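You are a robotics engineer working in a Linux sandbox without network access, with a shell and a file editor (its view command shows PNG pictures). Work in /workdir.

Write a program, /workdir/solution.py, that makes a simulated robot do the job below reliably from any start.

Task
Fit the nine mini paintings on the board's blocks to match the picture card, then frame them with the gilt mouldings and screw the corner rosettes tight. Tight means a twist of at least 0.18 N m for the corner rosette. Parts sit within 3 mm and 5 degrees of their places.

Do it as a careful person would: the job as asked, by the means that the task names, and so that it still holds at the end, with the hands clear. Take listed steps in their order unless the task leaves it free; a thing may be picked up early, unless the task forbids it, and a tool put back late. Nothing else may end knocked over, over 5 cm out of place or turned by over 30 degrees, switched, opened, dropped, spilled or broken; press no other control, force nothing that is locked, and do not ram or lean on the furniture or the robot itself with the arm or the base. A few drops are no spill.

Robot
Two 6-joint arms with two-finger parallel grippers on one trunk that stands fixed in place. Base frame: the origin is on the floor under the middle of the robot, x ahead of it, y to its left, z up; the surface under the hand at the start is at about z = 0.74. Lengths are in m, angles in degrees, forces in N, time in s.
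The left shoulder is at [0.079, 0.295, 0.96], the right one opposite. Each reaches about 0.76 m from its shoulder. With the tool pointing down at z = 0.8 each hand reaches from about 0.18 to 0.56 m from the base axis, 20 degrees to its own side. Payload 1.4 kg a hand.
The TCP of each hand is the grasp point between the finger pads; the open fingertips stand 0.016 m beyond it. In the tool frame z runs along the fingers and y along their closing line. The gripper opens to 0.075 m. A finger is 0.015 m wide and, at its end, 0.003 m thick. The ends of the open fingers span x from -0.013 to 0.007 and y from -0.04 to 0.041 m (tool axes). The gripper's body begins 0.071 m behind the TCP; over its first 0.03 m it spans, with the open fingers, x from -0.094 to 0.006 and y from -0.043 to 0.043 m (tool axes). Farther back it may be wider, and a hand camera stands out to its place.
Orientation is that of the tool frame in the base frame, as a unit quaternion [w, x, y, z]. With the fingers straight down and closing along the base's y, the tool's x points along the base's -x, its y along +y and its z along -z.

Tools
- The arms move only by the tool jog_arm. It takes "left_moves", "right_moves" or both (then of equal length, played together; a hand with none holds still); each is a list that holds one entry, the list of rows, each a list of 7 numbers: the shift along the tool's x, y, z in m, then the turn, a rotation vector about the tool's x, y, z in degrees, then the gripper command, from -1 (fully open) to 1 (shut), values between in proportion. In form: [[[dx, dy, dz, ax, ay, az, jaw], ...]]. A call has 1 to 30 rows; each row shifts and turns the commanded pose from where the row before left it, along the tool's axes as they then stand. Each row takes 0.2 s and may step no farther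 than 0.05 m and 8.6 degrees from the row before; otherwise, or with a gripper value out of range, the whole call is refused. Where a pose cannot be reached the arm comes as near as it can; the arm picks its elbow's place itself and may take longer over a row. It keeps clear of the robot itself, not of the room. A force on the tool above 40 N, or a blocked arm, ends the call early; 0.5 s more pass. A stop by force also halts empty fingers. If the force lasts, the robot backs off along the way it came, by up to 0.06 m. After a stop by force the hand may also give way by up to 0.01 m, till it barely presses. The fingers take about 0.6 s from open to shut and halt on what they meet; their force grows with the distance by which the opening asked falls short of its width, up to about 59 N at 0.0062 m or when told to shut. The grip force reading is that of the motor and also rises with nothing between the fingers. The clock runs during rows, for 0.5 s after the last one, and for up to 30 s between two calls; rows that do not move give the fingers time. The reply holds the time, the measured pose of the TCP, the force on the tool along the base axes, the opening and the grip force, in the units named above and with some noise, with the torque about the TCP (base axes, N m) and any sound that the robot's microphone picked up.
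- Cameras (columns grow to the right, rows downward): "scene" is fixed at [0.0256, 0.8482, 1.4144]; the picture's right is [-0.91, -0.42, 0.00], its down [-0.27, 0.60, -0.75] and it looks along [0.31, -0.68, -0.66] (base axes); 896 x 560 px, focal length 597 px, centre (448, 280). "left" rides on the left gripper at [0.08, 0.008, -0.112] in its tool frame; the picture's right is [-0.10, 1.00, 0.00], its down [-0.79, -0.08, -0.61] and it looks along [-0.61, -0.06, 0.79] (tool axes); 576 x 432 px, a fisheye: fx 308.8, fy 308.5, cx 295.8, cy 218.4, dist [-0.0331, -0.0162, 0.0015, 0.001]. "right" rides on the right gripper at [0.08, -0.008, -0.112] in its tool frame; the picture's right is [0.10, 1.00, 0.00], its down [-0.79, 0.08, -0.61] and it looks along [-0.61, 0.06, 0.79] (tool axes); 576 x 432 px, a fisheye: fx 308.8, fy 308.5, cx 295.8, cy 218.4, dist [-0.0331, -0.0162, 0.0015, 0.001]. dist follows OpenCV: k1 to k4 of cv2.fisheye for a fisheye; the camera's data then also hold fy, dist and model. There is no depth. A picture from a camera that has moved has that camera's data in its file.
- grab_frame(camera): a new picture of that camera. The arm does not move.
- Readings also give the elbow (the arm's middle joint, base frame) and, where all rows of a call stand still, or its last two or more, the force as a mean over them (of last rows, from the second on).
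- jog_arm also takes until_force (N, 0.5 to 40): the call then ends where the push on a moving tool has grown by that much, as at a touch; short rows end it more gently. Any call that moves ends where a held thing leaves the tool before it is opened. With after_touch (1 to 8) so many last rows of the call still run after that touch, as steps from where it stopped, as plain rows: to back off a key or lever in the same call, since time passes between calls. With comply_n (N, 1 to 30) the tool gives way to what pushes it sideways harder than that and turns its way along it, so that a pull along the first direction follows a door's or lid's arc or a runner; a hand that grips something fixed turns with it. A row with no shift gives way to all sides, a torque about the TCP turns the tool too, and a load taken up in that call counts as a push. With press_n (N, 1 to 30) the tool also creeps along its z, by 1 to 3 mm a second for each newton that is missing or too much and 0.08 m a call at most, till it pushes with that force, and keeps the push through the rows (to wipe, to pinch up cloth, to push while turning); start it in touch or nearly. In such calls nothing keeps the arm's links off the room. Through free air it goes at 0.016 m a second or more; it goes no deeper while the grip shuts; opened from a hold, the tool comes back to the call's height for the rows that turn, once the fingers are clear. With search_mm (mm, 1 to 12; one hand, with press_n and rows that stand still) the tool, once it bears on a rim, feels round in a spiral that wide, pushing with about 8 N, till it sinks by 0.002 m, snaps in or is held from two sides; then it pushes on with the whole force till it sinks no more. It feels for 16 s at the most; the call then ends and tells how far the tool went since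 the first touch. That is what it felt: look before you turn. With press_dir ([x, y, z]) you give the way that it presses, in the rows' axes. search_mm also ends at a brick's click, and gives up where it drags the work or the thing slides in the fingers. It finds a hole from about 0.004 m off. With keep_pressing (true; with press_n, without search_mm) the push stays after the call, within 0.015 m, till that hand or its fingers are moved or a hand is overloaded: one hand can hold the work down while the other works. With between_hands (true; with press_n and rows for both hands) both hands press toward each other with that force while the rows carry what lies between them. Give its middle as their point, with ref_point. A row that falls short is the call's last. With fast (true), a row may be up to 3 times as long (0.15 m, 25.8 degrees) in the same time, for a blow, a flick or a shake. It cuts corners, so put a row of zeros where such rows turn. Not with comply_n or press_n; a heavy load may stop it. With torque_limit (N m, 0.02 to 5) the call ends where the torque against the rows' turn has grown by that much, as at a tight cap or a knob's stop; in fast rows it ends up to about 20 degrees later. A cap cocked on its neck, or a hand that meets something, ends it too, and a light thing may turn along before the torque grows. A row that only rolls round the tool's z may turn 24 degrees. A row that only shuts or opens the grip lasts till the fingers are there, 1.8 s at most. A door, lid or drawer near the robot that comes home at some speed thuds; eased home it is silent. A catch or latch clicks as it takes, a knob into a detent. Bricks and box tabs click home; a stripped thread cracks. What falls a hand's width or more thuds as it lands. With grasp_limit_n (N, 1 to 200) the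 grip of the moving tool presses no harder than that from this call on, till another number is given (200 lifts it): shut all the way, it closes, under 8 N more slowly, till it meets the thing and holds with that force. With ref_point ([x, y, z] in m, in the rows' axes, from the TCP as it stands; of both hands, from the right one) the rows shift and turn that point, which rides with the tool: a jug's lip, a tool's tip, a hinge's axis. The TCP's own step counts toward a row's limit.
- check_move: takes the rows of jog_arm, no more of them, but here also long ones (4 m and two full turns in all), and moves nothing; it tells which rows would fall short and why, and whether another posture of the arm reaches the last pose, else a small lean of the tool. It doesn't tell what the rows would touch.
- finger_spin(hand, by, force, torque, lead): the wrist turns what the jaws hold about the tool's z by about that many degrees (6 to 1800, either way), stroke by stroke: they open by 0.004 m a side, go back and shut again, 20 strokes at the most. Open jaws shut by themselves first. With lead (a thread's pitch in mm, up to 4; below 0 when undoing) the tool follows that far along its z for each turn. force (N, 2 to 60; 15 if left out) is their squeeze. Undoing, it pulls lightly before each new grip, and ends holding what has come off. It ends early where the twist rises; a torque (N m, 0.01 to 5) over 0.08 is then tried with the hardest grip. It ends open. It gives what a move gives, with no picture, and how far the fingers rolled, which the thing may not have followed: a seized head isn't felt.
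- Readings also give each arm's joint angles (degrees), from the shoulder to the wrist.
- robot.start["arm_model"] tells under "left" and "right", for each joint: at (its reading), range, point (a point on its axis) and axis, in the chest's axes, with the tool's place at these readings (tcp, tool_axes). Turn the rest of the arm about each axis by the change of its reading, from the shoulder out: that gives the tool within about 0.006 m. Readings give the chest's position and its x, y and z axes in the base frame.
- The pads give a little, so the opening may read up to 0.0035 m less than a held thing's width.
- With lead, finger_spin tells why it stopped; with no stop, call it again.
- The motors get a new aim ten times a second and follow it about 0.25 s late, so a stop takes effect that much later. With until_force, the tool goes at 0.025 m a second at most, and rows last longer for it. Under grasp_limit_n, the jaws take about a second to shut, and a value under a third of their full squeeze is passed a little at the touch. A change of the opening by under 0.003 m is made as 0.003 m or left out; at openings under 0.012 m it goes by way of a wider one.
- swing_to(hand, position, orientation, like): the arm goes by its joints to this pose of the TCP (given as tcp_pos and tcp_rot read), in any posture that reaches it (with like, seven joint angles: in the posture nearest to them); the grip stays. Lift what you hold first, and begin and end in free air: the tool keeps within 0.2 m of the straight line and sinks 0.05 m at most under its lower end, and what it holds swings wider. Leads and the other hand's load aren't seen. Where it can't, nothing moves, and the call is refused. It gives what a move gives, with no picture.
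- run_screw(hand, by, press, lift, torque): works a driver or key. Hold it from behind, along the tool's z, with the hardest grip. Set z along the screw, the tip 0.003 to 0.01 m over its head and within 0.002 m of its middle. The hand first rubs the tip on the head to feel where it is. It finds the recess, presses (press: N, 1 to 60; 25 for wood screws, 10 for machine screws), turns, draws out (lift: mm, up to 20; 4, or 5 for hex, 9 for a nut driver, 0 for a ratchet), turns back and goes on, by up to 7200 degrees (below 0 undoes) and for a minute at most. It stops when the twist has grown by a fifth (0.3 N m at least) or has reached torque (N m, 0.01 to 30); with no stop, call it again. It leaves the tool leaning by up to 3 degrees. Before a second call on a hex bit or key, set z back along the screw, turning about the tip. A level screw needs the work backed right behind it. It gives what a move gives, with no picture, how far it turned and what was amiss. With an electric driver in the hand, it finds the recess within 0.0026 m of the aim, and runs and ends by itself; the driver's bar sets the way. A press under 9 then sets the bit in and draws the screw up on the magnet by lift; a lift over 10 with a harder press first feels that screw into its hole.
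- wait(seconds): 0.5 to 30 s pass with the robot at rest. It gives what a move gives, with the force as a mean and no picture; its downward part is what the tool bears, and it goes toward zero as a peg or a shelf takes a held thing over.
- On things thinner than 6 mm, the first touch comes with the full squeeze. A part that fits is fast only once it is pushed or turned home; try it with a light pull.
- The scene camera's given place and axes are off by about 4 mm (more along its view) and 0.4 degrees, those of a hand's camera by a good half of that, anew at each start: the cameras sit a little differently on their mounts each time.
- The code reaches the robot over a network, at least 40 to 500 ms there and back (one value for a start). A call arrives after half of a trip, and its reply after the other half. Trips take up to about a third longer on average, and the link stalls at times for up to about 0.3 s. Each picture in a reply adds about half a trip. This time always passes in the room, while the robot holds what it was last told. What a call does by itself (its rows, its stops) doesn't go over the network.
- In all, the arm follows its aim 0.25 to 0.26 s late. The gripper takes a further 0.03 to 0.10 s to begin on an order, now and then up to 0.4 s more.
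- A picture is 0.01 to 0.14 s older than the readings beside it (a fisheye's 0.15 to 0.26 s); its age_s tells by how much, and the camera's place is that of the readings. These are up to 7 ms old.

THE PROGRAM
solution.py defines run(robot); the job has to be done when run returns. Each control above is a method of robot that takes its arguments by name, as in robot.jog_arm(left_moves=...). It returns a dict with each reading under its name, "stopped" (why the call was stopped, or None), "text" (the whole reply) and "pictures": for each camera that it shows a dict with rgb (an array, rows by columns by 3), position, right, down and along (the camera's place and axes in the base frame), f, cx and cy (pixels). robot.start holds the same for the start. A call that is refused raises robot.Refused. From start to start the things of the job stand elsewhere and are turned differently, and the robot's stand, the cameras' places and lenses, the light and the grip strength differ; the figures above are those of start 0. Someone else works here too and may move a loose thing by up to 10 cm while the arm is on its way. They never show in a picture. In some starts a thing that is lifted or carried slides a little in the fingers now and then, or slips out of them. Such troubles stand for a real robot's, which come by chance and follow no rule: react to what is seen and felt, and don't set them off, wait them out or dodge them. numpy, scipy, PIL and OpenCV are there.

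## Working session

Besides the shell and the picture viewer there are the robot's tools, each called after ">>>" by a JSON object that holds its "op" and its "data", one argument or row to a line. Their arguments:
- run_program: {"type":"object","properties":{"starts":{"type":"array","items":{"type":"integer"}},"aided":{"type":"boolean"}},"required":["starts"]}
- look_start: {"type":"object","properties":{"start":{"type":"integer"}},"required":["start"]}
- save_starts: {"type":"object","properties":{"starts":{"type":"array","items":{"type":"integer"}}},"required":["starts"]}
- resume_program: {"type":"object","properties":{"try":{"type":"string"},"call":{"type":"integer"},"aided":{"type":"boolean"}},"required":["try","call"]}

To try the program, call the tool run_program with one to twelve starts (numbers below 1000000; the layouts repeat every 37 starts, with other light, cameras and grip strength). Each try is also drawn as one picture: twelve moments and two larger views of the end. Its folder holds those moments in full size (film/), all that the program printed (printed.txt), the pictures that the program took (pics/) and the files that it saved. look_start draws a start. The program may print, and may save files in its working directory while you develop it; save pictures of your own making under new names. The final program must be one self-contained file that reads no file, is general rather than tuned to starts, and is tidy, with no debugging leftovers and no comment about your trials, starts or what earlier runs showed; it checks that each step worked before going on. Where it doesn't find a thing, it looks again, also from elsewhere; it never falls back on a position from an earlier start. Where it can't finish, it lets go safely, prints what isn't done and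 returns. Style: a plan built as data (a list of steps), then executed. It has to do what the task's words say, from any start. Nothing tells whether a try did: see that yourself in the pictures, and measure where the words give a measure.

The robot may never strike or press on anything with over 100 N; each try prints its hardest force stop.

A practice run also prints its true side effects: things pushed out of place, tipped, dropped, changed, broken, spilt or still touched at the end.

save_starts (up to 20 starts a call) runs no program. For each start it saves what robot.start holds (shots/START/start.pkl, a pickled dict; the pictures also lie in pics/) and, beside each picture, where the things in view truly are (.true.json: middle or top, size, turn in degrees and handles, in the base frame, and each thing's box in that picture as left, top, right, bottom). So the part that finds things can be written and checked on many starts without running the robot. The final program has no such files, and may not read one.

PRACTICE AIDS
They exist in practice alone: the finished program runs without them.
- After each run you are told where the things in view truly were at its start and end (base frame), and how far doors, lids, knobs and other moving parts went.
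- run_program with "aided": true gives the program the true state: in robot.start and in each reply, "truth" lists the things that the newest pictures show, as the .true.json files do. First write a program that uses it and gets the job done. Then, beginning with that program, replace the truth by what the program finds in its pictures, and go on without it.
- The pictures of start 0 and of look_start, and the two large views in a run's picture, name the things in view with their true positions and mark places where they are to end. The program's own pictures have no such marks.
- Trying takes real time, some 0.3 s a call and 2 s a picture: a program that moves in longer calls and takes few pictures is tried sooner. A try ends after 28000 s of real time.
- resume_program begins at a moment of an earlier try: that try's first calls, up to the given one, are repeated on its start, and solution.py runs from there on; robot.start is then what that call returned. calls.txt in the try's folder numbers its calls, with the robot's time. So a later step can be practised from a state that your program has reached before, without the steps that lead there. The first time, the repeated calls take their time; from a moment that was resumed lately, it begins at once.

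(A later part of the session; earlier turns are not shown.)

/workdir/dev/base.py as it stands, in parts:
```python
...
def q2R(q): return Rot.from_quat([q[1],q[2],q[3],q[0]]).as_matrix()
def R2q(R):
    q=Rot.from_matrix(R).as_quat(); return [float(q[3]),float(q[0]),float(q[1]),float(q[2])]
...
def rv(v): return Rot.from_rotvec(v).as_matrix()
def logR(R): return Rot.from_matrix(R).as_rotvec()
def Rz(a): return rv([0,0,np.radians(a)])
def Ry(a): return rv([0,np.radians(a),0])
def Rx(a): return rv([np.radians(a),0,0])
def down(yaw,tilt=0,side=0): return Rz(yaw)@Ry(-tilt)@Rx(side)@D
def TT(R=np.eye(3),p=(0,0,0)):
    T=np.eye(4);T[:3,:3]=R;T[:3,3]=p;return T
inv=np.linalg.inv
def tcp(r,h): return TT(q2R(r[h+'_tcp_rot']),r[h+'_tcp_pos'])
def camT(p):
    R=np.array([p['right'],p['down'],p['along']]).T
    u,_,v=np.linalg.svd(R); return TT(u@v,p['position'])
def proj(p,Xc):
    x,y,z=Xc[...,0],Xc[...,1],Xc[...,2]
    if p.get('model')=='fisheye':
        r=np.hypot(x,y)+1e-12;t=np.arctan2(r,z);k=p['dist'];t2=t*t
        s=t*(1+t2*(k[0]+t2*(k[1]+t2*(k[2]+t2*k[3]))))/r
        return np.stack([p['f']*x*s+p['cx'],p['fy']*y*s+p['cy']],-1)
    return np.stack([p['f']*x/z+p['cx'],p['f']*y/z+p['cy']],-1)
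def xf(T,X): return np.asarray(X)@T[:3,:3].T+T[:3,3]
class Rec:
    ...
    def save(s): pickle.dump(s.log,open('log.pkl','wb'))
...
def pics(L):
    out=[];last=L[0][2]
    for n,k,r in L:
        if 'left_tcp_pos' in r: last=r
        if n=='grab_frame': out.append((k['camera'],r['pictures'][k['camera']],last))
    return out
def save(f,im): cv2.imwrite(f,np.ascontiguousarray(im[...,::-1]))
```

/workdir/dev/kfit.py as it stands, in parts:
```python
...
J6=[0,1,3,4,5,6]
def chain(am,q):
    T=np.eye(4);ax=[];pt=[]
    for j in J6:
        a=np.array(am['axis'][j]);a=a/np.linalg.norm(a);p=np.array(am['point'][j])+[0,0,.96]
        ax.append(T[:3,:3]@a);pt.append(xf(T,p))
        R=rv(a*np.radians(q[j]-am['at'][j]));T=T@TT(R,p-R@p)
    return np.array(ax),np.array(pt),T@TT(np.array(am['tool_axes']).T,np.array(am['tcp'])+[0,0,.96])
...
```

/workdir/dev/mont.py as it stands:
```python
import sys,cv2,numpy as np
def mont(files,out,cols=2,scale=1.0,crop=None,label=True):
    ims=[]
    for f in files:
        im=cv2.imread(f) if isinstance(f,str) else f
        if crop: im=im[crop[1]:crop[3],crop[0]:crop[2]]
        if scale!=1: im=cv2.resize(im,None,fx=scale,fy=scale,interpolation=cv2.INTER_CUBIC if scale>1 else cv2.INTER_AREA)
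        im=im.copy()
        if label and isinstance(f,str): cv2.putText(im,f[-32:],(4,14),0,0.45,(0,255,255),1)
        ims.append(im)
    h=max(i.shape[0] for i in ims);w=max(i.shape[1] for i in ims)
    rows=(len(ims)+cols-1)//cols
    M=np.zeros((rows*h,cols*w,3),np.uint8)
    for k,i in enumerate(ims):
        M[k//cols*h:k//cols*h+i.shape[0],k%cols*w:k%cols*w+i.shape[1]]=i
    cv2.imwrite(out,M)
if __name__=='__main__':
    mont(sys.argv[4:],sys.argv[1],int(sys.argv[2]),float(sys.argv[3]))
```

```bash
cd /workdir; cat > dev/kfit3.py <<'E'
import sys; sys.path.insert(0,'/workdir/dev')
from kfit import *
def grav(am,q):
    ax,pt,F=chain(am,q)
    ms=[(1,1.5,(pt[1]+pt[2])/2),(2,1.,(pt[2]+pt[3])/2),(3,.45,(pt[3]+pt[4])/2),(4,.4,pt[5]),(5,.7,xf(F,[-.04,0,-.09]))]
    return np.array([sum(ax[j]@np.cross(c-pt[j],[0,0,-9.81*m]) for k,m,c in ms if k>=j) for j in range(6)])
def dictionary(am,q,s,Tr):
    ax,pt,F=chain(am,q);p=F[:3,3];gv=grav(am,q);qq=np.radians(q[J6]);C={}
    rot=lambda a,o:np.r_[np.cross(a,p-o)*1e3,np.degrees(a)]*np.radians(1)
    tr=lambda a:np.r_[a,0,0,0]
    for j in range(6):
        c=rot(ax[j],pt[j])
        for n,v in(('o',1),('g',gv[j]),('s',s[j]),('sg',np.sign(gv[j])),('q',qq[j]),('sin',np.sin(qq[j])),('cos',np.cos(qq[j])),('sin2',np.sin(2*qq[j])),('cos2',np.cos(2*qq[j]))): C[f'{n}{j}']=c*v
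    for k in range(3):
        e=np.eye(3)[k];C['bt'+'xyz'[k]]=tr(e);C['br'+'xyz'[k]]=rot(e,pt[0])
        e=F[:3,k];C['ct'+'xyz'[k]]=tr(e);C['cr'+'xyz'[k]]=rot(e,Tr[:3,3])
    un=lambda v:v/np.linalg.norm(v)
    for j,(a,b) in enumerate([(0,1),(1,2),(2,3),(3,4)]):
        u=un(pt[b]-pt[a]) if j else np.cross(ax[0],ax[1]);C[f'len{j}']=tr(u);C[f'tw{j}']=rot(u,pt[b]);C[f'lat{j}']=tr(ax[1]);C[f'bend{j}']=rot(np.cross(u,ax[1]),pt[b])
    C['tw45']=rot(np.cross(ax[4],ax[5]),pt[4]);C['lat45']=tr(np.cross(ax[4],ax[5]));C['ax4']=tr(ax[4])
    return C
def greedy(am,data,nmax=10):
    base=[f'o{j}' for j in range(6)]+['btx','bty','btz']
    Ds=[dictionary(am,q,s,Tr) for q,s,Tr,Tt,Tl in data];W=np.array([1,1,1,3,3,3.])
    # relinearise about constant offsets
    x=np.zeros(6)
    def Y(x):
        y=[]
        for q,s,Tr,Tt,Tl in data:
            q2=q.copy();q2[J6]+=x;a=chain(am,q2)[2]@inv(chain(am,q)[2])@Tl;b=Tt@inv(Tr)@Tl
            y.append(np.r_[(b[:3,3]-a[:3,3])*1e3,np.degrees(logR(b[:3,:3]@a[:3,:3].T))]*W)
        return np.concatenate(y)
    col=lambda n:np.concatenate([d[n]*W for d in Ds])
    for it in range(3):
        A=np.array([col(n) for n in base]).T;x+=np.linalg.lstsq(A,Y(x),rcond=None)[0][:6]
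        Ds=[]
        for q,s,Tr,Tt,Tl in data:
            q2=q.copy();q2[J6]+=x;Ds.append(dictionary(am,q2,s,Tr))
    y=Y(x);sel=list(base)
    def f(sel):
        A=np.array([col(n) for n in sel]).T;c=np.linalg.lstsq(A,y,rcond=None)[0];return c,(y-A@c)
    print('   base',(f(sel)[1].reshape(-1,6)/W).std(0))
    for it in range(nmax):
        n=min((n for n in Ds[0] if n not in sel),key=lambda n:(f(sel+[n])[1]**2).sum());sel.append(n)
        print('  ',n,(f(sel)[1].reshape(-1,6)/W).std(0))
    c=f(sel)[0];c[:6]+=x;print({n:round(float(v),2) for n,v in zip(sel,c)})
if __name__=='__main__':
  L=pickle.load(open('runs/005_start0/log.pkl','rb'));P=pics(L);Ts=pickle.load(open('tmp/Ts5.pkl','rb'))
  B=TT(p=[.38,.09,.74])
  for hand in('left','right'):
    am=L[0][2]['arm_model'][hand];data=[];qp=np.array(am['at'])
    for k,((h,p,r),T) in enumerate(zip(P,Ts)):
        if h!=hand: continue
        q=np.array(r[h+'_joint angles']);
        if k!=69: data.append((q,np.sign(q-qp)[J6],camT(p),B@inv(T),tcp(r,h)))
        qp=q
    print(hand);greedy(am,data)
E
time python3 dev/kfit3.py
```

```text
left
   base [2.11 3.13 0.88 0.26 0.2  0.14]
   ctx [0.94 0.78 0.69 0.26 0.2  0.14]
   cty [0.68 0.77 0.66 0.26 0.2  0.14]
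   bry [0.63 0.74 0.51 0.25 0.2  0.14]
   cry [0.61 0.72 0.52 0.16 0.15 0.16]
   s0 [0.58 0.63 0.5  0.17 0.15 0.15]
   ctz [0.46 0.59 0.54 0.17 0.15 0.15]
   g2 [0.44 0.56 0.53 0.16 0.15 0.15]
   ax4 [0.41 0.56 0.47 0.16 0.15 0.15]
   crx [0.41 0.56 0.47 0.16 0.13 0.15]
   g5 [0.42 0.57 0.47 0.16 0.13 0.13]
{'o0': 0.5, 'o1': 0.31, 'o2': -0.36, 'o3': -0.91, 'o4': 2.07, 'o5': -0.66, 'btx': -3.49, 'bty': -1.76, 'btz': -6.39, 'ctx': 5.11, 'cty': 1.2, 'bry': -0.78, 'cry': -0.3, 's0': -0.08, 'ctz': -1.29, 'g2': 0.14, 'ax4': 2.09, 'crx': 0.11, 'g5': 14.03}
right
   base [2.   2.78 2.23 0.3  0.4  0.14]
   ctx [1.23 1.26 1.99 0.3  0.41 0.14]
   brx [1.19 1.16 1.63 0.31 0.35 0.16]
   sin21 [1.1  1.17 1.28 0.32 0.32 0.16]
   crz [0.85 1.08 1.17 0.31 0.32 0.15]
   cry [0.85 1.08 1.19 0.23 0.24 0.15]
   s0 [0.82 1.03 1.2  0.23 0.24 0.14]
   sin2 [0.8  1.02 1.18 0.21 0.22 0.14]
   cos22 [0.75 0.99 0.88 0.19 0.19 0.13]
   s1 [0.75 0.98 0.85 0.19 0.19 0.13]
   bry [0.75 0.97 0.84 0.18 0.19 0.14]
{'o0': 0.42, 'o1': -0.14, 'o2': -7.32, 'o3': -4.55, 'o4': 1.52, 'o5': -2.1, 'btx': -15.82, 'bty': 1.91, 'btz': 1.84, 'ctx': 3.92, 'brx': -0.39, 'sin21': 0.38, 'crz': -0.61, 'cry': -0.39, 's0': -0.07, 'sin2': 10.57, 'cos22': 3.06, 's1': -0.04, 'bry': -0.46}
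real	0m1.638s
user	0m1.739s
sys	0m0.080s
```

```bash
cd /workdir; cat >> dev/base.py <<'E'
np.set_printoptions(precision=2,suppress=True,linewidth=170)
GEO=np.array([.02,.264,-.06,.245,.074,.044,.1664])
SG={'left':-1,'right':1}
def qread(r,h):
    a=r[h+'_joint angles'];s=SG[h];return np.array([s*a[0],a[1],a[3],a[4],s*(a[5]-90),s*a[6]])
def qlike(q,h):
    s=SG[h];return [float(v) for v in(s*q[0],q[1],0,q[2],q[3],90+s*q[4],s*q[5])]
def frames(q,h,G=GEO):
    T=TT(Rz(q[0]),[.06,-.3*SG[h],.96]);F=[T]
    for R,p in((Ry(q[1]),[G[0],0,0]),(Ry(q[2]),[0,0,G[1]]),(Ry(q[3]),[G[2],0,G[3]]),(Rx(q[4]),[0,0,G[4]]),(Rz(q[5]),[0,0,0]),(np.eye(3),[G[5],0,G[6]])):
        T=T@TT(R,p);F.append(T)
    return F
def fk(q,h,G=GEO): return frames(q,h,G)[-1]
def jac(q,h):
    F=frames(q,h);ax=np.array([F[i][:3,k] for i,k in enumerate((2,1,1,1,0,2))]);pt=np.array([f[:3,3] for f in F[:6]])
    return np.vstack([np.cross(ax,F[-1][:3,3]-pt).T,ax.T])
def ik(T,h,G=GEO):
    W=T[:3,3]-T[:3,:3]@[G[5],0,G[6]]-[.06,-.3*SG[h],.96]
    az=np.degrees(np.arctan2(W[1],W[0]));R=Rz(-az)@T[:3,:3]
    pit,side,roll=Rot.from_matrix(R).as_euler('YXZ',degrees=True);pit%=360
    r=np.hypot(W[0],W[1])-G[0]-G[4]*np.sin(np.radians(pit));z=W[2]-G[4]*np.cos(np.radians(pit))
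    L2=np.hypot(G[2],G[3]);c=(r*r+z*z-G[1]**2-L2**2)/(2*G[1]*L2)
    if abs(c)>1: return None
    e=np.arccos(c);a1=np.degrees(np.arctan2(r,z)-np.arctan2(L2*np.sin(e),G[1]+L2*np.cos(e)));a2=np.degrees(e+np.arctan2(-G[2],G[3]))
    return np.array([az,a1,a2,pit-a1-a2,side,roll])
def qfine(r,h):
    q=qread(r,h);T=tcp(r,h);F=fk(q,h);J=jac(q,h)*np.radians(1)
    e=np.r_[T[:3,3]-F[:3,3],logR(T[:3,:3]@F[:3,:3].T)];w=np.array([1e4]*3+[1e3]*3)
    return q+np.linalg.lstsq(np.vstack([J*w[:,None],np.eye(6)/.04]),np.r_[e*w,np.zeros(6)],rcond=None)[0]
E
python3 - <<'E'
import sys; sys.path.insert(0,'dev')
from base import *
from scipy.optimize import least_squares
L=pickle.load(open('runs/005_start0/log.pkl','rb'))
R=[(L[i+1][2],k['hand'],k) for i,(n,k,r) in enumerate(L) if n=='swing_to' and L[i+1][0]=='wait']
f=lambda G:np.concatenate([fk(qread(r,h),h,G)[:3,3]-r[h+'_tcp_pos'] for r,h,k in R])*1e3
s=least_squares(f,GEO);print(s.x*1e3,s.fun.std(),f(GEO).std())
dq=[];tau=[];mv=[];qp=None
for r,h,k in R:
    q=qfine(r,h);qc=ik(TT(q2R(k['orientation']),k['position']),h)
    dq.append(qc-q);tau.append(jac(q,h).T@np.r_[r[h+'_mean force'],r[h+'_ft_torque']]);mv.append(np.sign(q-qp) if qp is not None else q*0);qp=q
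dq,tau,mv=map(np.array,(dq,tau,mv))
for sl in(slice(1,36),slice(37,72)):
  for j in range(6):
    a=np.polyfit(np.radians(dq[sl,j]),tau[sl,j],1);m=mv[sl,j]>0
    print(j,'K',a,'lag+',np.percentile(dq[sl,j][m],[10,50,90]),'lag-',np.percentile(dq[sl,j][~m],[10,50,90]))
X=[];ims=[]
for s in range(37):
    d=pickle.load(open(f'shots/{s}/start.pkl','rb'));p=d['pictures']['left']
    if s<5: print((inv(tcp(d,'left'))@camT(p))[:3].ravel()*1e3,p['f'],p['cx'],p['cy'],p['dist']*100)
    if s<12:
        im=cv2.resize(p['rgb'],None,fx=2,fy=2,interpolation=cv2.INTER_CUBIC)
        for y in(-.0375,.0375):
            u=proj(p,xf(inv(camT(p))@tcp(d,'left'),[0,y,.016]))*2+.5;cv2.circle(im,tuple(np.round(u).astype(int)),2,(0,255,0),-1)
        ims.append(im[300:520,360:860,::-1])
from mont import mont
mont(ims,'tmp/a.png',3)
E
```

```text
[ 20.17 263.91 -59.9  244.87  73.97  43.97 166.22] 0.24494775819579434 0.25912307877444946
0 K [-3.4  0. ] lag+ [-0.03  0.13  0.19] lag- [-0.24 -0.1   0.13]
1 K [7.04 0.03] lag+ [0.59 0.69 0.96] lag- [-0.81 -0.7  -0.48]
2 K [-30.52  -0.04] lag+ [0.14 0.43 0.59] lag- [-0.82 -0.58 -0.34]
3 K [37.51 -0.02] lag+ [0.08 0.28 0.48] lag- [-0.29 -0.19  0.06]
4 K [ 0.03 -0.  ] lag+ [0.19 0.36 0.53] lag- [-0.53 -0.37 -0.16]
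5 K [-2.16  0.  ] lag+ [0.07 0.26 0.4 ] lag- [-0.46 -0.3  -0.14]
0 K [-11.02  -0.  ] lag+ [-0.05  0.15  0.23] lag- [-0.22 -0.14 -0.01]
1 K [7.52 0.05] lag+ [0.35 0.56 0.82] lag- [-0.88 -0.75 -0.55]
2 K [-20.16   0.05] lag+ [-0.02  0.31  0.52] lag- [-0.75 -0.25  0.37]
3 K [1.85 0.04] lag+ [-0.27  0.17  0.51] lag- [-0.68 -0.02  0.52]
4 K [0.09 0.  ] lag+ [0.08 0.29 0.5 ] lag- [-0.44 -0.28 -0.1 ]
5 K [0.61 0.01] lag+ [0.17 0.29 0.41] lag- [-0.44 -0.24 -0.01]
[ -98.51 -788.82 -606.68   78.85  995.14  -78.72  -59.23    7.69   -1.03 -609.57  792.73 -111.96] 308.8 295.8 218.4 [-3.31 -1.62  0.15  0.1 ]
[-100.11 -787.17 -608.55   79.87  994.97  -77.98  -62.82    7.59    2.   -611.78  791.02 -111.49] 308.8 295.8 218.4 [-3.31 -1.62  0.15  0.1 ]
[ -98.21 -787.46 -608.49   79.19  995.17  -77.89  -59.81    7.75   -0.3  -611.42  791.31 -111.84] 308.8 295.8 218.4 [-3.31 -1.62  0.15  0.1 ]
[ -97.79 -787.2  -608.89   79.85  995.2   -75.5   -62.21    7.79    3.   -612.06  790.81 -111.65] 308.8 295.8 218.4 [-3.31 -1.62  0.15  0.1 ]
[ -98.57 -786.33 -609.89   79.73  995.13  -77.74  -60.6     8.09    0.24 -612.9   790.16 -111.72] 308.8 295.8 218.4 [-3.31 -1.62  0.15  0.1 ]
```

View /workdir/tmp/a.png

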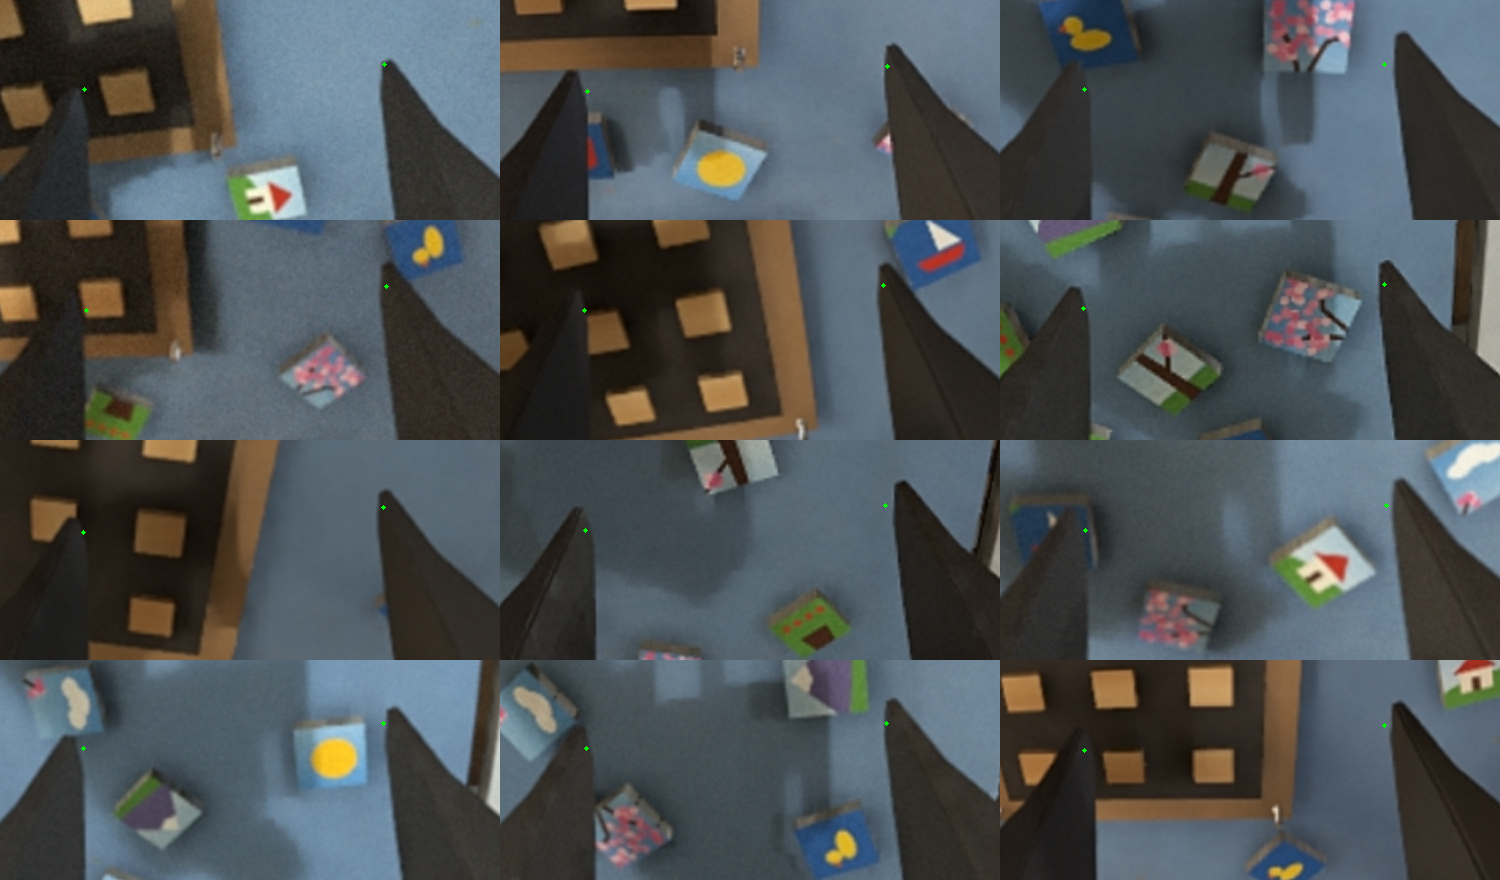

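```bash
cd /workdir; cat > dev/darm.py <<'E'
import sys; sys.path.insert(0,'/workdir/dev')
from base import *
from scipy.optimize import least_squares
def camX(h):
    s=-SG[h];R=np.array([[-.0985*s,-.7872,-.6087],[.9951,-.078*s,-.061*s],[0,-.6117,.7911]]);u,_,v=np.linalg.svd(R)
    return TT(u@v,[.0795,.0077*s,-.1117])
def truefk(q,h,x):
    T=fk(q+x[:6],h);o=np.array([.06,-.3*SG[h],.96])
    R=rv(np.radians([x[9],x[10],0]));return TT(R,o-R@o+x[6:9]*1e-3)@T
def mount(h,x): return camX(h)@TT(rv(np.radians(x[14:17])))+np.c_[np.zeros((4,3)),np.r_[x[11:14]*1e-3,0]]
def calib(obs,h):
    sig=np.array([3]*6+[6]*3+[.5]*2+[2.5]*3+[.3]*3)
    def res(x):
        o=[x/sig]
        for q,Tt in obs:
            a=truefk(q,h,x);b=Tt@inv(mount(h,x));o.append(np.r_[(a[:3,3]-b[:3,3])*1e3/.7,np.degrees(logR(a[:3,:3]@b[:3,:3].T))/.2])
        return np.concatenate(o)
    s=least_squares(res,np.zeros(17),loss='soft_l1');return s.x
LAG=np.array([.13,.68,.45,.25,.35,.28])
class Arm:
    def __init__(s,R,h,x): s.R=R;s.h=h;s.x=x;s.jaw=-1;s.cmd=None
    def q(s): return qfine(s.R.last,s.h)
    def pose(s): return truefk(s.q(),s.h,s.x)
    def cam(s): return s.pose()@mount(s.h,s.x)
    def ikq(s,T):
        x=s.x;o=np.array([.06,-.3*SG[s.h],.96]);R=rv(np.radians([x[9],x[10],0]))
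        q=ik(inv(TT(R,o-R@o+x[6:9]*1e-3))@T,s.h);return None if q is None else q-x[:6]
    def swing(s,T):
        q=s.ikq(T);C=fk(q,s.h)
        r=s.R.swing_to(hand=s.h,position=C[:3,3].tolist(),orientation=R2q(C[:3,:3]))
        if r: s.cmd=C
        return r
    def rows(s,Cs,jaws=None,**k):
        rows=[];c=s.cmd
        for i,C in enumerate(Cs):
            E=inv(c)@C;rows.append([*map(float,E[:3,3]),*map(float,np.degrees(logR(E[:3,:3]))),float(s.jaw if jaws is None else jaws[i])]);c=C
        r=s.R.jog_arm(**{s.h+'_moves':[rows]},**k)
        if r: s.cmd=c
        return r
    def line(s,T,step=.02,lead=True,**k):
        q0=s.q();A=truefk(q0,s.h,s.x);w=logR(T[:3,:3]@A[:3,:3].T)
        n=int(max(np.linalg.norm(T[:3,3]-A[:3,3])/step,np.degrees(np.linalg.norm(w))/7))+1
        Cs=[];qp=q0
        for t in np.arange(1,n+1)/n:
            q=s.ikq(TT(rv(w*t)@A[:3,:3],A[:3,3]*(1-t)+T[:3,3]*t))
            Cs.append(fk(q+lead*LAG*np.clip((q-q0)/.15,-1,1),s.h))
        return s.rows(Cs,**k)
    def settle(s,T,n=3):
        qt=s.ikq(T)
        for i in range(n):
            e=qt-s.q();s.rows([fk(qt+LAG*np.clip(e/.1,-1,1),s.h)])
    def grip(s,w,**k):
        s.jaw=1-2*w/.075;return s.rows([s.cmd]*2,**k)
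    def show(s,tag,T=None):
        r=s.R.last;h=s.h;P=s.pose();d=s.cmd[:3,3]-np.array(r[h+'_tcp_pos'])
        if T is None: T=TT(D)
        print(tag,r['clock'],'err',((P[:3,3]-T[:3,3])*1e3).round(1),np.degrees(logR(P[:3,:3]@T[:3,:3].T)).round(1),'lag',(d*1e3).round(1),'F',r[h+'_wrist_force'],'w',r[h+'_gripper_width'],r[h+'_gripper_force'],r['stopped'] or '',[ (k,v) for k,v in r.items() if k not in s.R.log[0][2] and 'mean' not in k and 'allow' not in k] or '')
if __name__=='__main__':
    L=pickle.load(open('runs/005_start0/log.pkl','rb'));P=pics(L);Ts=pickle.load(open('tmp/Ts5.pkl','rb'));B=TT(p=[.38,.09,.74]);X={}
    for hand in SG:
        X[hand]=calib([(qfine(r,h),B@inv(T)) for (h,p,r),T in zip(P,Ts) if h==hand],hand);print(X[hand])
        print(np.mean([inv(tcp(r,h))@camT(p) for h,p,r in P if h==hand],0)[:3]*1e3)
    pickle.dump(X,open('tmp/cal0.pkl','wb'))
E
python3 dev/darm.py
cat > solution.py <<'E'
import sys; sys.path.insert(0,'/workdir/dev')
from darm import *
def truth(R,name,near):
    r=R.grab_frame(camera='left')
    t=min((t for t in r['truth'] if t['name']==name),key=lambda t:np.linalg.norm(np.array(t['centre'][:2])-near[:2]));print('   truth',t['centre'],t['yaw'],t['tilt'],t['foot_top_z'],'board',r['truth'][0]['centre'],r['truth'][0]['yaw'])
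def run(robot):
    R=Rec(robot);X=pickle.load(open('/workdir/tmp/cal0.pkl','rb'));a=Arm(R,'left',X['left']);b=Arm(R,'right',X['right'])
    try: go(R,a,b)
    finally: R.save()
def go(R,a,b):
    p=np.array([.32,.454,.74]);G=lambda z:TT(down(-14),p+[0,0,z+.016])
    a.swing(G(.05));a.grip(.064);a.settle(G(.03),2);a.show('above',G(.03));R.grab_frame(camera='left')
    a.line(G(.002),.01);a.show('down',G(.002));a.settle(G(.002),1);a.show('down',G(.002));R.grab_frame(camera='left')
    a.grip(0);a.show('shut',G(.002));truth(R,'mini painting',p)
    a.line(G(.08));a.show('up',G(.08));truth(R,'mini painting',p)
    T=TT(Rz(-60)@Ry(-85)@D,[.36,.06,1.0]);a.swing(T);a.show('show',T)
    c=xf(T,[0,0,.018]);rng=np.random.default_rng(0);n=0
    for i in range(5000):
        d=T[:3,2]+rng.normal(size=3)*.45;d/=np.linalg.norm(d)
        if d@T[:3,2]<.6: continue
        z=-d;x=np.cross(rng.normal(size=3),z);x/=np.linalg.norm(x);C=TT(np.c_[x,np.cross(z,x),z]@Rx(-15),c+d*.185)
        Tb=C@inv(camX('right'));q=b.ikq(Tb)
        if q is None or abs(q[3])>80 or abs(q[4])>80 or abs(q[5])>110 or Tb[2,3]<.9 or q[2]>150 or abs(q[0])>90: continue
        if b.swing(Tb): R.grab_frame(camera='right');n+=1
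        if n==4: break
    b.swing(TT(D,[.3,-.35,.95]))
    p=np.array([.38,.09,.753]);G=lambda z:TT(down(0),p+[0,0,z+.018])
    a.swing(G(.05));a.line(G(.012));a.settle(G(.012));a.show('over',G(.012));truth(R,'mini painting',p)
    for z in(.009,.006,.003,0,-.003,-.006,-.010,-.015,-.02,-.03):
        a.line(G(z),.05);a.show(f'z {z}',G(0))
        if z in(0,-.006,-.03): truth(R,'mini painting',p)
    a.line(G(0));a.show('ease',G(0));a.line(G(.01));a.show('pull',G(0));truth(R,'mini painting',p)
E
```

```text
[-0.48  0.64  0.19 -0.88 -2.12  0.68 -2.46 -3.09 -6.06 -0.11 -0.82  5.08  1.35 -1.9  -0.32 -0.03 -0.06]
[[ -98.03 -787.76 -608.13   79.21]
 [ 995.18  -77.63  -59.86    7.74]
 [  -0.06 -611.07  791.58 -111.53]]
[  0.5   -0.07   0.53  -4.47   1.6   -2.49 -15.88   3.95   0.14  -0.23  -0.41   4.     0.83   0.19  -0.4    0.03  -0.03]
[[  96.12 -787.45 -608.84   79.73]
 [ 995.37   75.5    59.5    -7.26]
 [  -0.89 -611.74  791.06 -111.08]]
```

>>> {"op": "run_program", "data": {
  "starts": [0],
  "aided": true
}}

```text
start 0: the program ran to its end; ended at 36 s after 44 calls; force stops 0; side effects: nine canvas3 is still touched; picture: runs/006_start0/film.png
truly, at the start (base frame, m): mounting board middle [0.38, 0.09, 0.757], turned -90.0 degrees; mini painting middle [0.267, 0.345, 0.746], turned -172.0 degrees; mini painting middle [0.234, 0.535, 0.746], turned 76.0 degrees; mini painting middle [0.403, 0.434, 0.746], turned 32.0 degrees; mini painting middle [0.32, 0.454, 0.746], turned 166.0 degrees; mini painting middle [0.336, 0.545, 0.746], turned 160.0 degrees; mini painting middle [0.557, 0.234, 0.746], turned 6.0 degrees; mini painting middle [0.214, 0.198, 0.746], turned 92.0 degrees; mini painting middle [0.568, 0.082, 0.746],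 turned 13.0 degrees; mini painting middle [0.489, 0.49, 0.746], turned -63.0 degrees; gilt moulding middle [0.328, -0.104, 0.747], turned -1.0 degrees; gilt moulding middle [0.38, -0.146, 0.747], turned -180.0 degrees; gilt moulding middle [0.325, -0.205, 0.747], turned 179.0 degrees; gilt moulding middle [0.376, -0.28, 0.747], turned -1.0 degrees; corner rosette middle [0.648, -0.259, 0.746], turned 69.0 degrees; corner rosette middle [0.583, -0.199, 0.746], turned -68.0 degrees
truly, at the end (base frame, m): mounting board middle [0.38, 0.09, 0.757], turned -90.0 degrees; mini painting middle [0.267, 0.345, 0.746], turned -172.0 degrees; mini painting middle [0.234, 0.535, 0.746], turned 76.0 degrees; mini painting middle [0.403, 0.434, 0.746], turned 32.0 degrees; mini painting middle [0.382, 0.088, 0.773], turned -180.0 degrees; mini painting middle [0.336, 0.545, 0.746], turned 160.0 degrees; mini painting middle [0.557, 0.234, 0.746], turned 6.0 degrees; mini painting middle [0.214, 0.198, 0.746], turned 92.0 degrees; mini painting middle [0.568, 0.082, 0.746], turned 13.0 degrees; mini painting middle [0.489, 0.49, 0.746], turned -63.0 degrees; gilt moulding middle [0.328, -0.104, 0.747], turned -1.0 degrees; gilt moulding middle [0.38, -0.146, 0.747], turned -180.0 degrees; gilt moulding middle [0.325, -0.205, 0.747], turned 179.0 degrees; gilt moulding middle [0.376, -0.28, 0.747], turned -1.0 degrees; corner rosette middle [0.648, -0.259, 0.746], turned 69.0 degrees; corner rosette middle [0.583, -0.199, 0.746], turned -68.0 degrees
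r [-1.6 -0.3 -0.3] [-0.1  0.3  0.1] lag [-2.7 -1.3 -4.4] F [0.6, -0.3, 0.3] w 0.0639 0.1  
down 6.4 err [-0.1 -0.5  0.1] [-0.1  0.1  0. ] lag [4.5 1.6 1. ] F [0.4, -0.1, -0.1] w 0.0639 0.0  
shut 8.3 err [1.  0.5 0.5] [ 0.1 -0.1  0.1] lag [3.5 0.6 0.5] F [-0.2, -0.6, 0.4] w 0.0486 58.8  
   truth [0.321, 0.454, 0.747] 166.0 0 [0.741, 0.753] board [0.38, 0.09, 0.757] -90.0
up 9.9 err [ 1.2  0.3 -0.2] [ 0.  -0.1  0.1] lag [1.9 0.6 5.2] F [1.0, 0.7, -1.1] w 0.0486 58.4  
   truth [0.32, 0.454, 0.823] 166.0 0 [0.817, 0.829] board [0.38, 0.09, 0.757] -90.0
show 11.6 err [ 2.4  0.4 -1.8] [0.3 0.2 0.3] lag [-2.3 -0.4  1.8] F [2.0, -0.3, -1.2] w 0.0486 58.6  
over 24.9 err [-1.3  0.4  0. ] [ 0.2  0.3 -0.1] lag [ 3.5 -1.5  3.1] F [-0.9, 0.4, 0.9] w 0.0486 58.9  
   truth [0.378, 0.09, 0.771] -180.0 1 [0.765, 0.778] board [0.38, 0.09, 0.757] -90.0
z 0.009 25.9 err [-1.2  0.8  9.6] [ 0.1  0.  -0. ] lag [-2.1  1.2 -6.5] F [1.4, -0.3, 3.6] w 0.0486 58.4  
z 0.006 26.8 err [-1.1  0.6  9.5] [ 0.1  0.1 -0. ] lag [ 2.5 -1.8 -6.5] F [-1.2, 1.0, 2.1] w 0.0486 58.4  
z 0.003 27.6 err [-1.2  0.4  9.3] [ 0.1  0.1 -0.1] lag [ -2.1   1.2 -11.9] F [0.9, 0.5, 4.7] w 0.0486 58.7  
z 0 28.4 err [-1.1  0.6  9.1] [ 0.   0.2 -0. ] lag [ -2.4   1.4 -14.9] F [-0.4, 0.2, 5.5] w 0.0486 58.4  
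   truth [0.378, 0.09, 0.769] -180.0 0 [0.763, 0.775] board [0.38, 0.09, 0.757] -90.0
z -0.003 29.5 err [-1.1  0.4  8.8] [-0.   0.1 -0. ] lag [ -2.4   1.6 -17.7] F [-1.0, 0.0, 7.4] w 0.0486 58.7  
z -0.006 30.3 err [-1.   0.7  8.7] [-0.   0.2 -0.1] lag [ -2.4   1.7 -20.6] F [-1.8, -0.1, 8.3] w 0.0486 59.0  
   truth [0.378, 0.09, 0.769] -180.0 0 [0.763, 0.775] board [0.38, 0.09, 0.757] -90.0
z -0.01 31.4 err [-1.2  0.   8.5] [-0.   0.2 -0.1] lag [ -2.4   2.1 -24.5] F [-2.3, 0.4, 9.6] w 0.0486 58.6  
z -0.015 32.2 err [-0.9  0.8  8.3] [ 0.   0.2 -0.1] lag [ -2.5   1.9 -29.1] F [-1.5, 0.2, 12.9] w 0.0486 59.1  
z -0.02 33.1 err [-1.2  0.2  8.2] [ 0.   0.2 -0.1] lag [ -2.6   1.7 -34. ] F [-0.3, 0.4, 13.8] w 0.0486 59.7  
z -0.03 33.9 err [-1.   0.3  7.6] [ 0.   0.2 -0. ] lag [ -2.8   2.1 -43.5] F [-1.2, 1.2, 18.0] w 0.0486 59.5  
   truth [0.378, 0.09, 0.769] -180.0 0 [0.763, 0.775] board [0.38, 0.09, 0.757] -90.0
ease 34.9 err [-0.9  0.6  8.8] [-0.   0.2 -0.1] lag [ -2.4   1.7 -14.8] F [-1.2, -0.3, 6.0] w 0.0486 58.9  
pull 35.7 err [ 2.1 -1.4 13.6] [-0.  -0.1  0.2] lag [1.2 0.1 0.4] F [-0.5, 1.5, -0.6] w 0.0486 58.9  
   truth [0.382, 0.088, 0.773] -180.0 0 [0.767, 0.78] board [0.38, 0.09, 0.757] -90.0
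```

```bash
cd /workdir; ls runs/006_start0/pics/*.png | xargs -n1 basename | tr '\n' ' '; f=($(ls runs/006_start0/pics/*.png | tail -n +4)); python3 dev/mont.py tmp/a.png 3 1 ${f[1]} ${f[3]} ${f[4]} ${f[5]} ${f[6]} ${f[7]} ${f[8]} ${f[9]} ${f[11]}
```

```text
000_left.png 000_right.png 000_scene.png 005_left.png 009_left.png 011_left.png 013_left.png 017_right.png 019_right.png 021_right.png 024_right.png 032_left.png 037_left.png 041_left.png 046_left.png 050_left.png 
```

View /workdir/tmp/a.png

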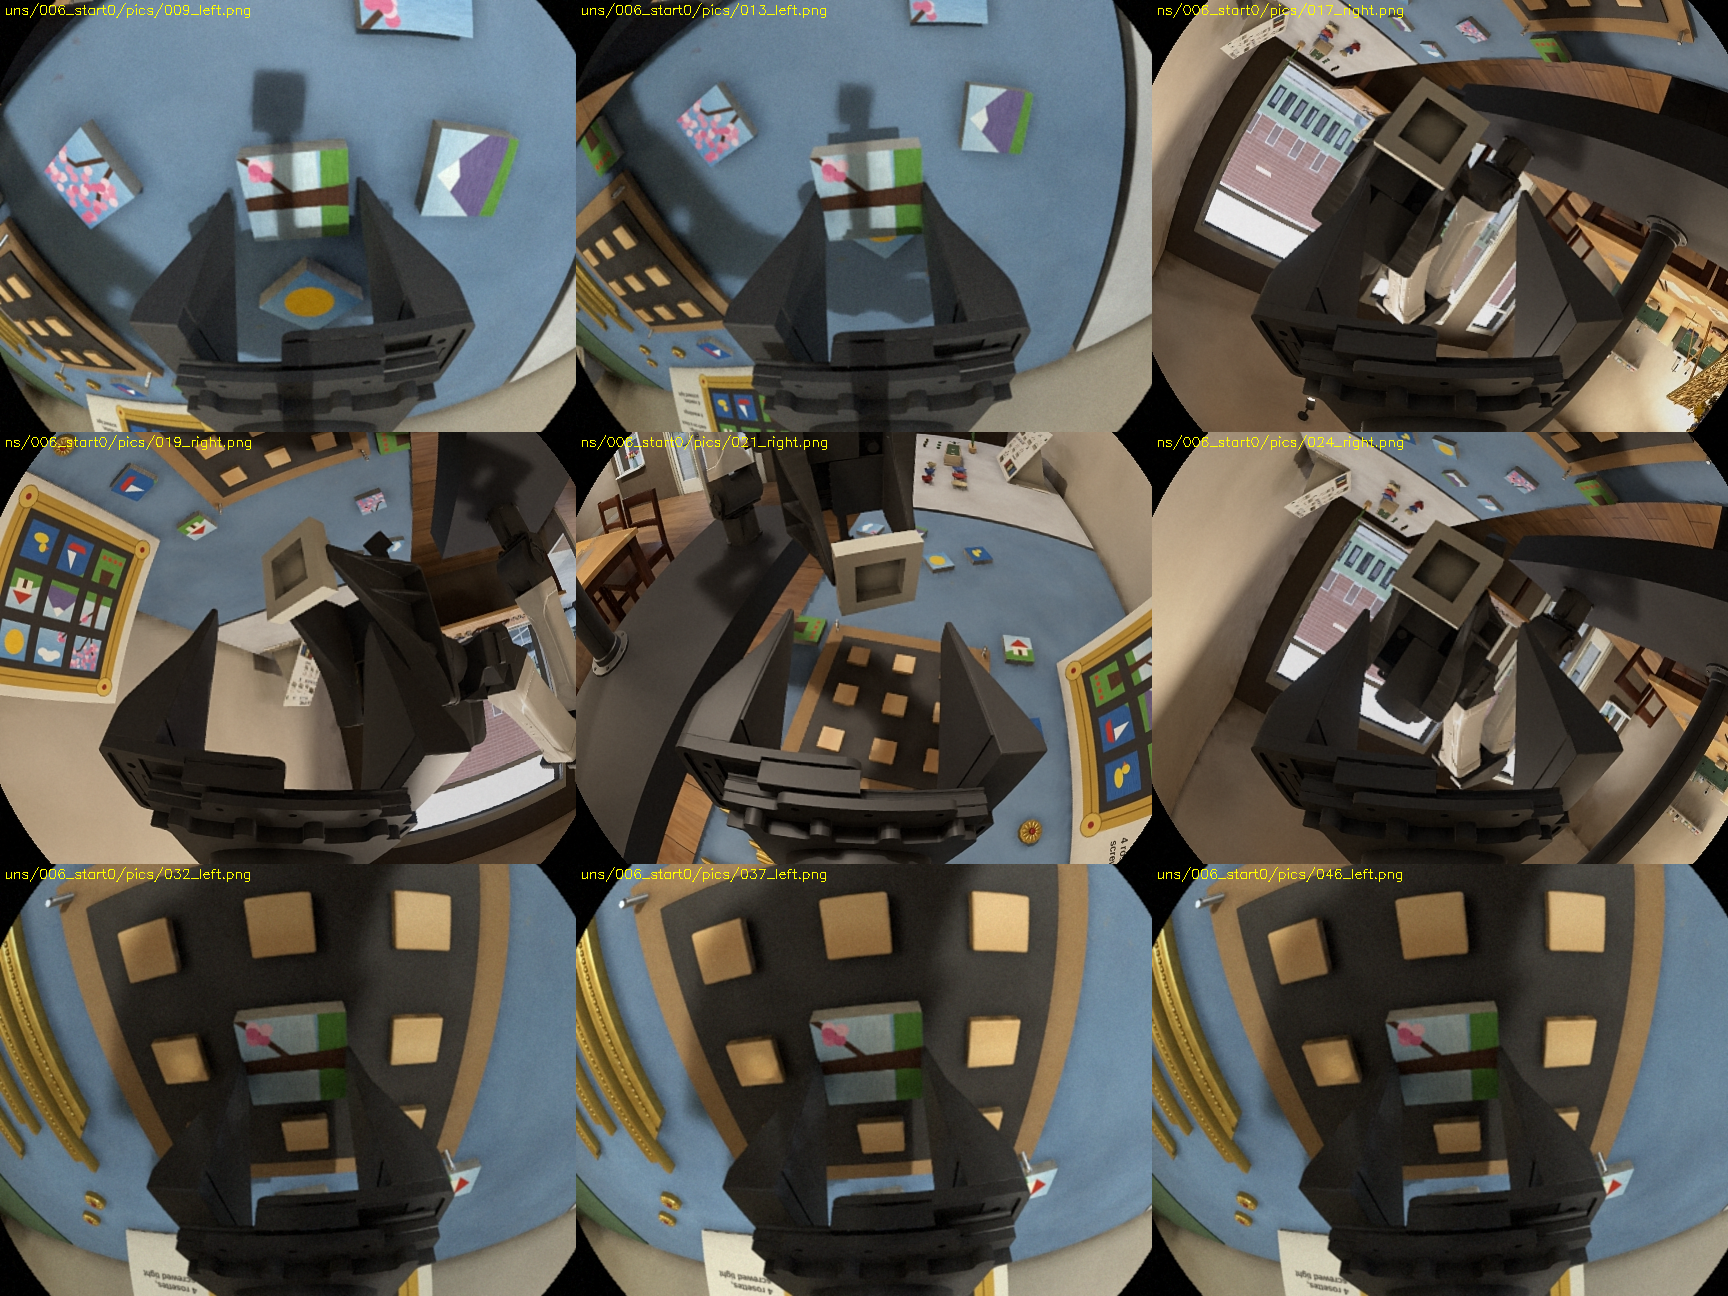

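```bash
cd /workdir
sed -i 's/B=TT(p=\[.38,.09,.74\]);X={}/B=TT(p=[.38,.09,.7431]);X={}/' dev/darm.py; python3 dev/darm.py >/dev/null
python3 - <<'E'
import sys; sys.path.insert(0,'dev')
from base import *
from mont import mont
r='runs/006_start0/pics/'
ims=[cv2.resize(cv2.imread(r+f)[y:y+150,x:x+150],None,fx=4,fy=4,interpolation=cv2.INTER_CUBIC) for f,x,y in(('017_right.png',205,55),('021_right.png',225,65),('019_right.png',240,70))]
ims=[(255*(i/255.)**.7).astype(np.uint8) for i in ims]
mont(ims,'tmp/a.png',3)
E
cat > solution.py <<'E'
import sys; sys.path.insert(0,'/workdir/dev')
from darm import *
def truth(R,name,near,cam='right'):
    r=R.grab_frame(camera=cam)
    t=min((t for t in r['truth'] if t['name']==name),key=lambda t:np.linalg.norm(np.array(t['centre'][:2])-near[:2]));print('   truth',t['centre'],t['yaw'],t['tilt'],t['foot_top_z'],'board',r['truth'][0]['centre'],r['truth'][0]['yaw'])
def run(robot):
    R=Rec(robot);X=pickle.load(open('/workdir/tmp/cal0.pkl','rb'));a=Arm(R,'left',X['left']);b=Arm(R,'right',X['right'])
    try: go(R,a,b)
    finally: R.save()
def inspect(R,b,c,axis,N,cone=.6):
    rng=np.random.default_rng(0);n=0
    for i in range(9000):
        d=axis+rng.normal(size=3)*.45;d/=np.linalg.norm(d)
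        if d@axis<cone: continue
        z=-d;x=np.cross(rng.normal(size=3),z);x/=np.linalg.norm(x);C=TT(np.c_[x,np.cross(z,x),z]@Rx(-15),c+d*.185)
        Tb=C@inv(camX(b.h));q=b.ikq(Tb)
        if q is None or abs(q[3])>80 or abs(q[4])>80 or abs(q[5])>110 or Tb[2,3]<.9 or q[2]>150 or abs(q[0])>90: continue
        if b.swing(Tb): R.grab_frame(camera=b.h);n+=1
        if n==N: break
def go(R,a,b):
    # moulding at (.376,-.28) yaw -1
    p=np.array([.376,-.28,.74]);G=lambda z:TT(down(-1),p+[0,0,z+.016])
    b.swing(G(.05));b.grip(.045);b.settle(G(.03),2);R.grab_frame(camera='right')
    b.line(G(.002),.01);b.settle(G(.002),1);b.show('down',G(.002));R.grab_frame(camera='right')
    b.grip(0);b.show('shut',G(.002))
    b.line(G(.08));b.show('up',G(.08));truth(R,'gilt moulding',p)
    p=np.array([.38,.09-.1145,.752]);G=lambda z:TT(down(0),p+[0,0,z+.018])
    b.swing(G(.06));b.line(G(.027));b.settle(G(.027));b.show('over',G(.027));truth(R,'gilt moulding',p)
    for z in(.02,.012,.005,0,-.006):
        b.line(G(z),.05);b.show(f'z {z}',G(0))
    truth(R,'gilt moulding',p)
    b.line(G(0));b.grip(.032);b.line(G(.08));truth(R,'gilt moulding',p)
    for yaw,dp in((0,[.1,0,.03]),(0,[-.05,0,.02]),(60,[.14,0.03,.03]),(-40,[-.08,-.03,.02])):
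        b.swing(TT(down(yaw),p+dp+[0,0,.03]));R.grab_frame(camera='right')
    p=np.array([.583,-.199,.74]);G=lambda z:TT(down(90),p+[0,0,z+.016])
    b.swing(G(.05));b.grip(.048);b.settle(G(.03),2);R.grab_frame(camera='right')
    b.line(G(.002),.01);b.settle(G(.002),1);b.show('down',G(.002));R.grab_frame(camera='right')
    b.grip(0);b.show('shut',G(.002))
    b.line(G(.08));b.show('up',G(.08));truth(R,'corner rosette',p)
    T=TT(Rz(60)@Ry(-85)@D,[.36,-.06,1.0]);b.swing(T)
    inspect(R,a,xf(T,[0,0,.018]),T[:3,2],4,.45)
    a.swing(TT(D,[.3,.35,.95]))
E
```

```text
(no output)
```

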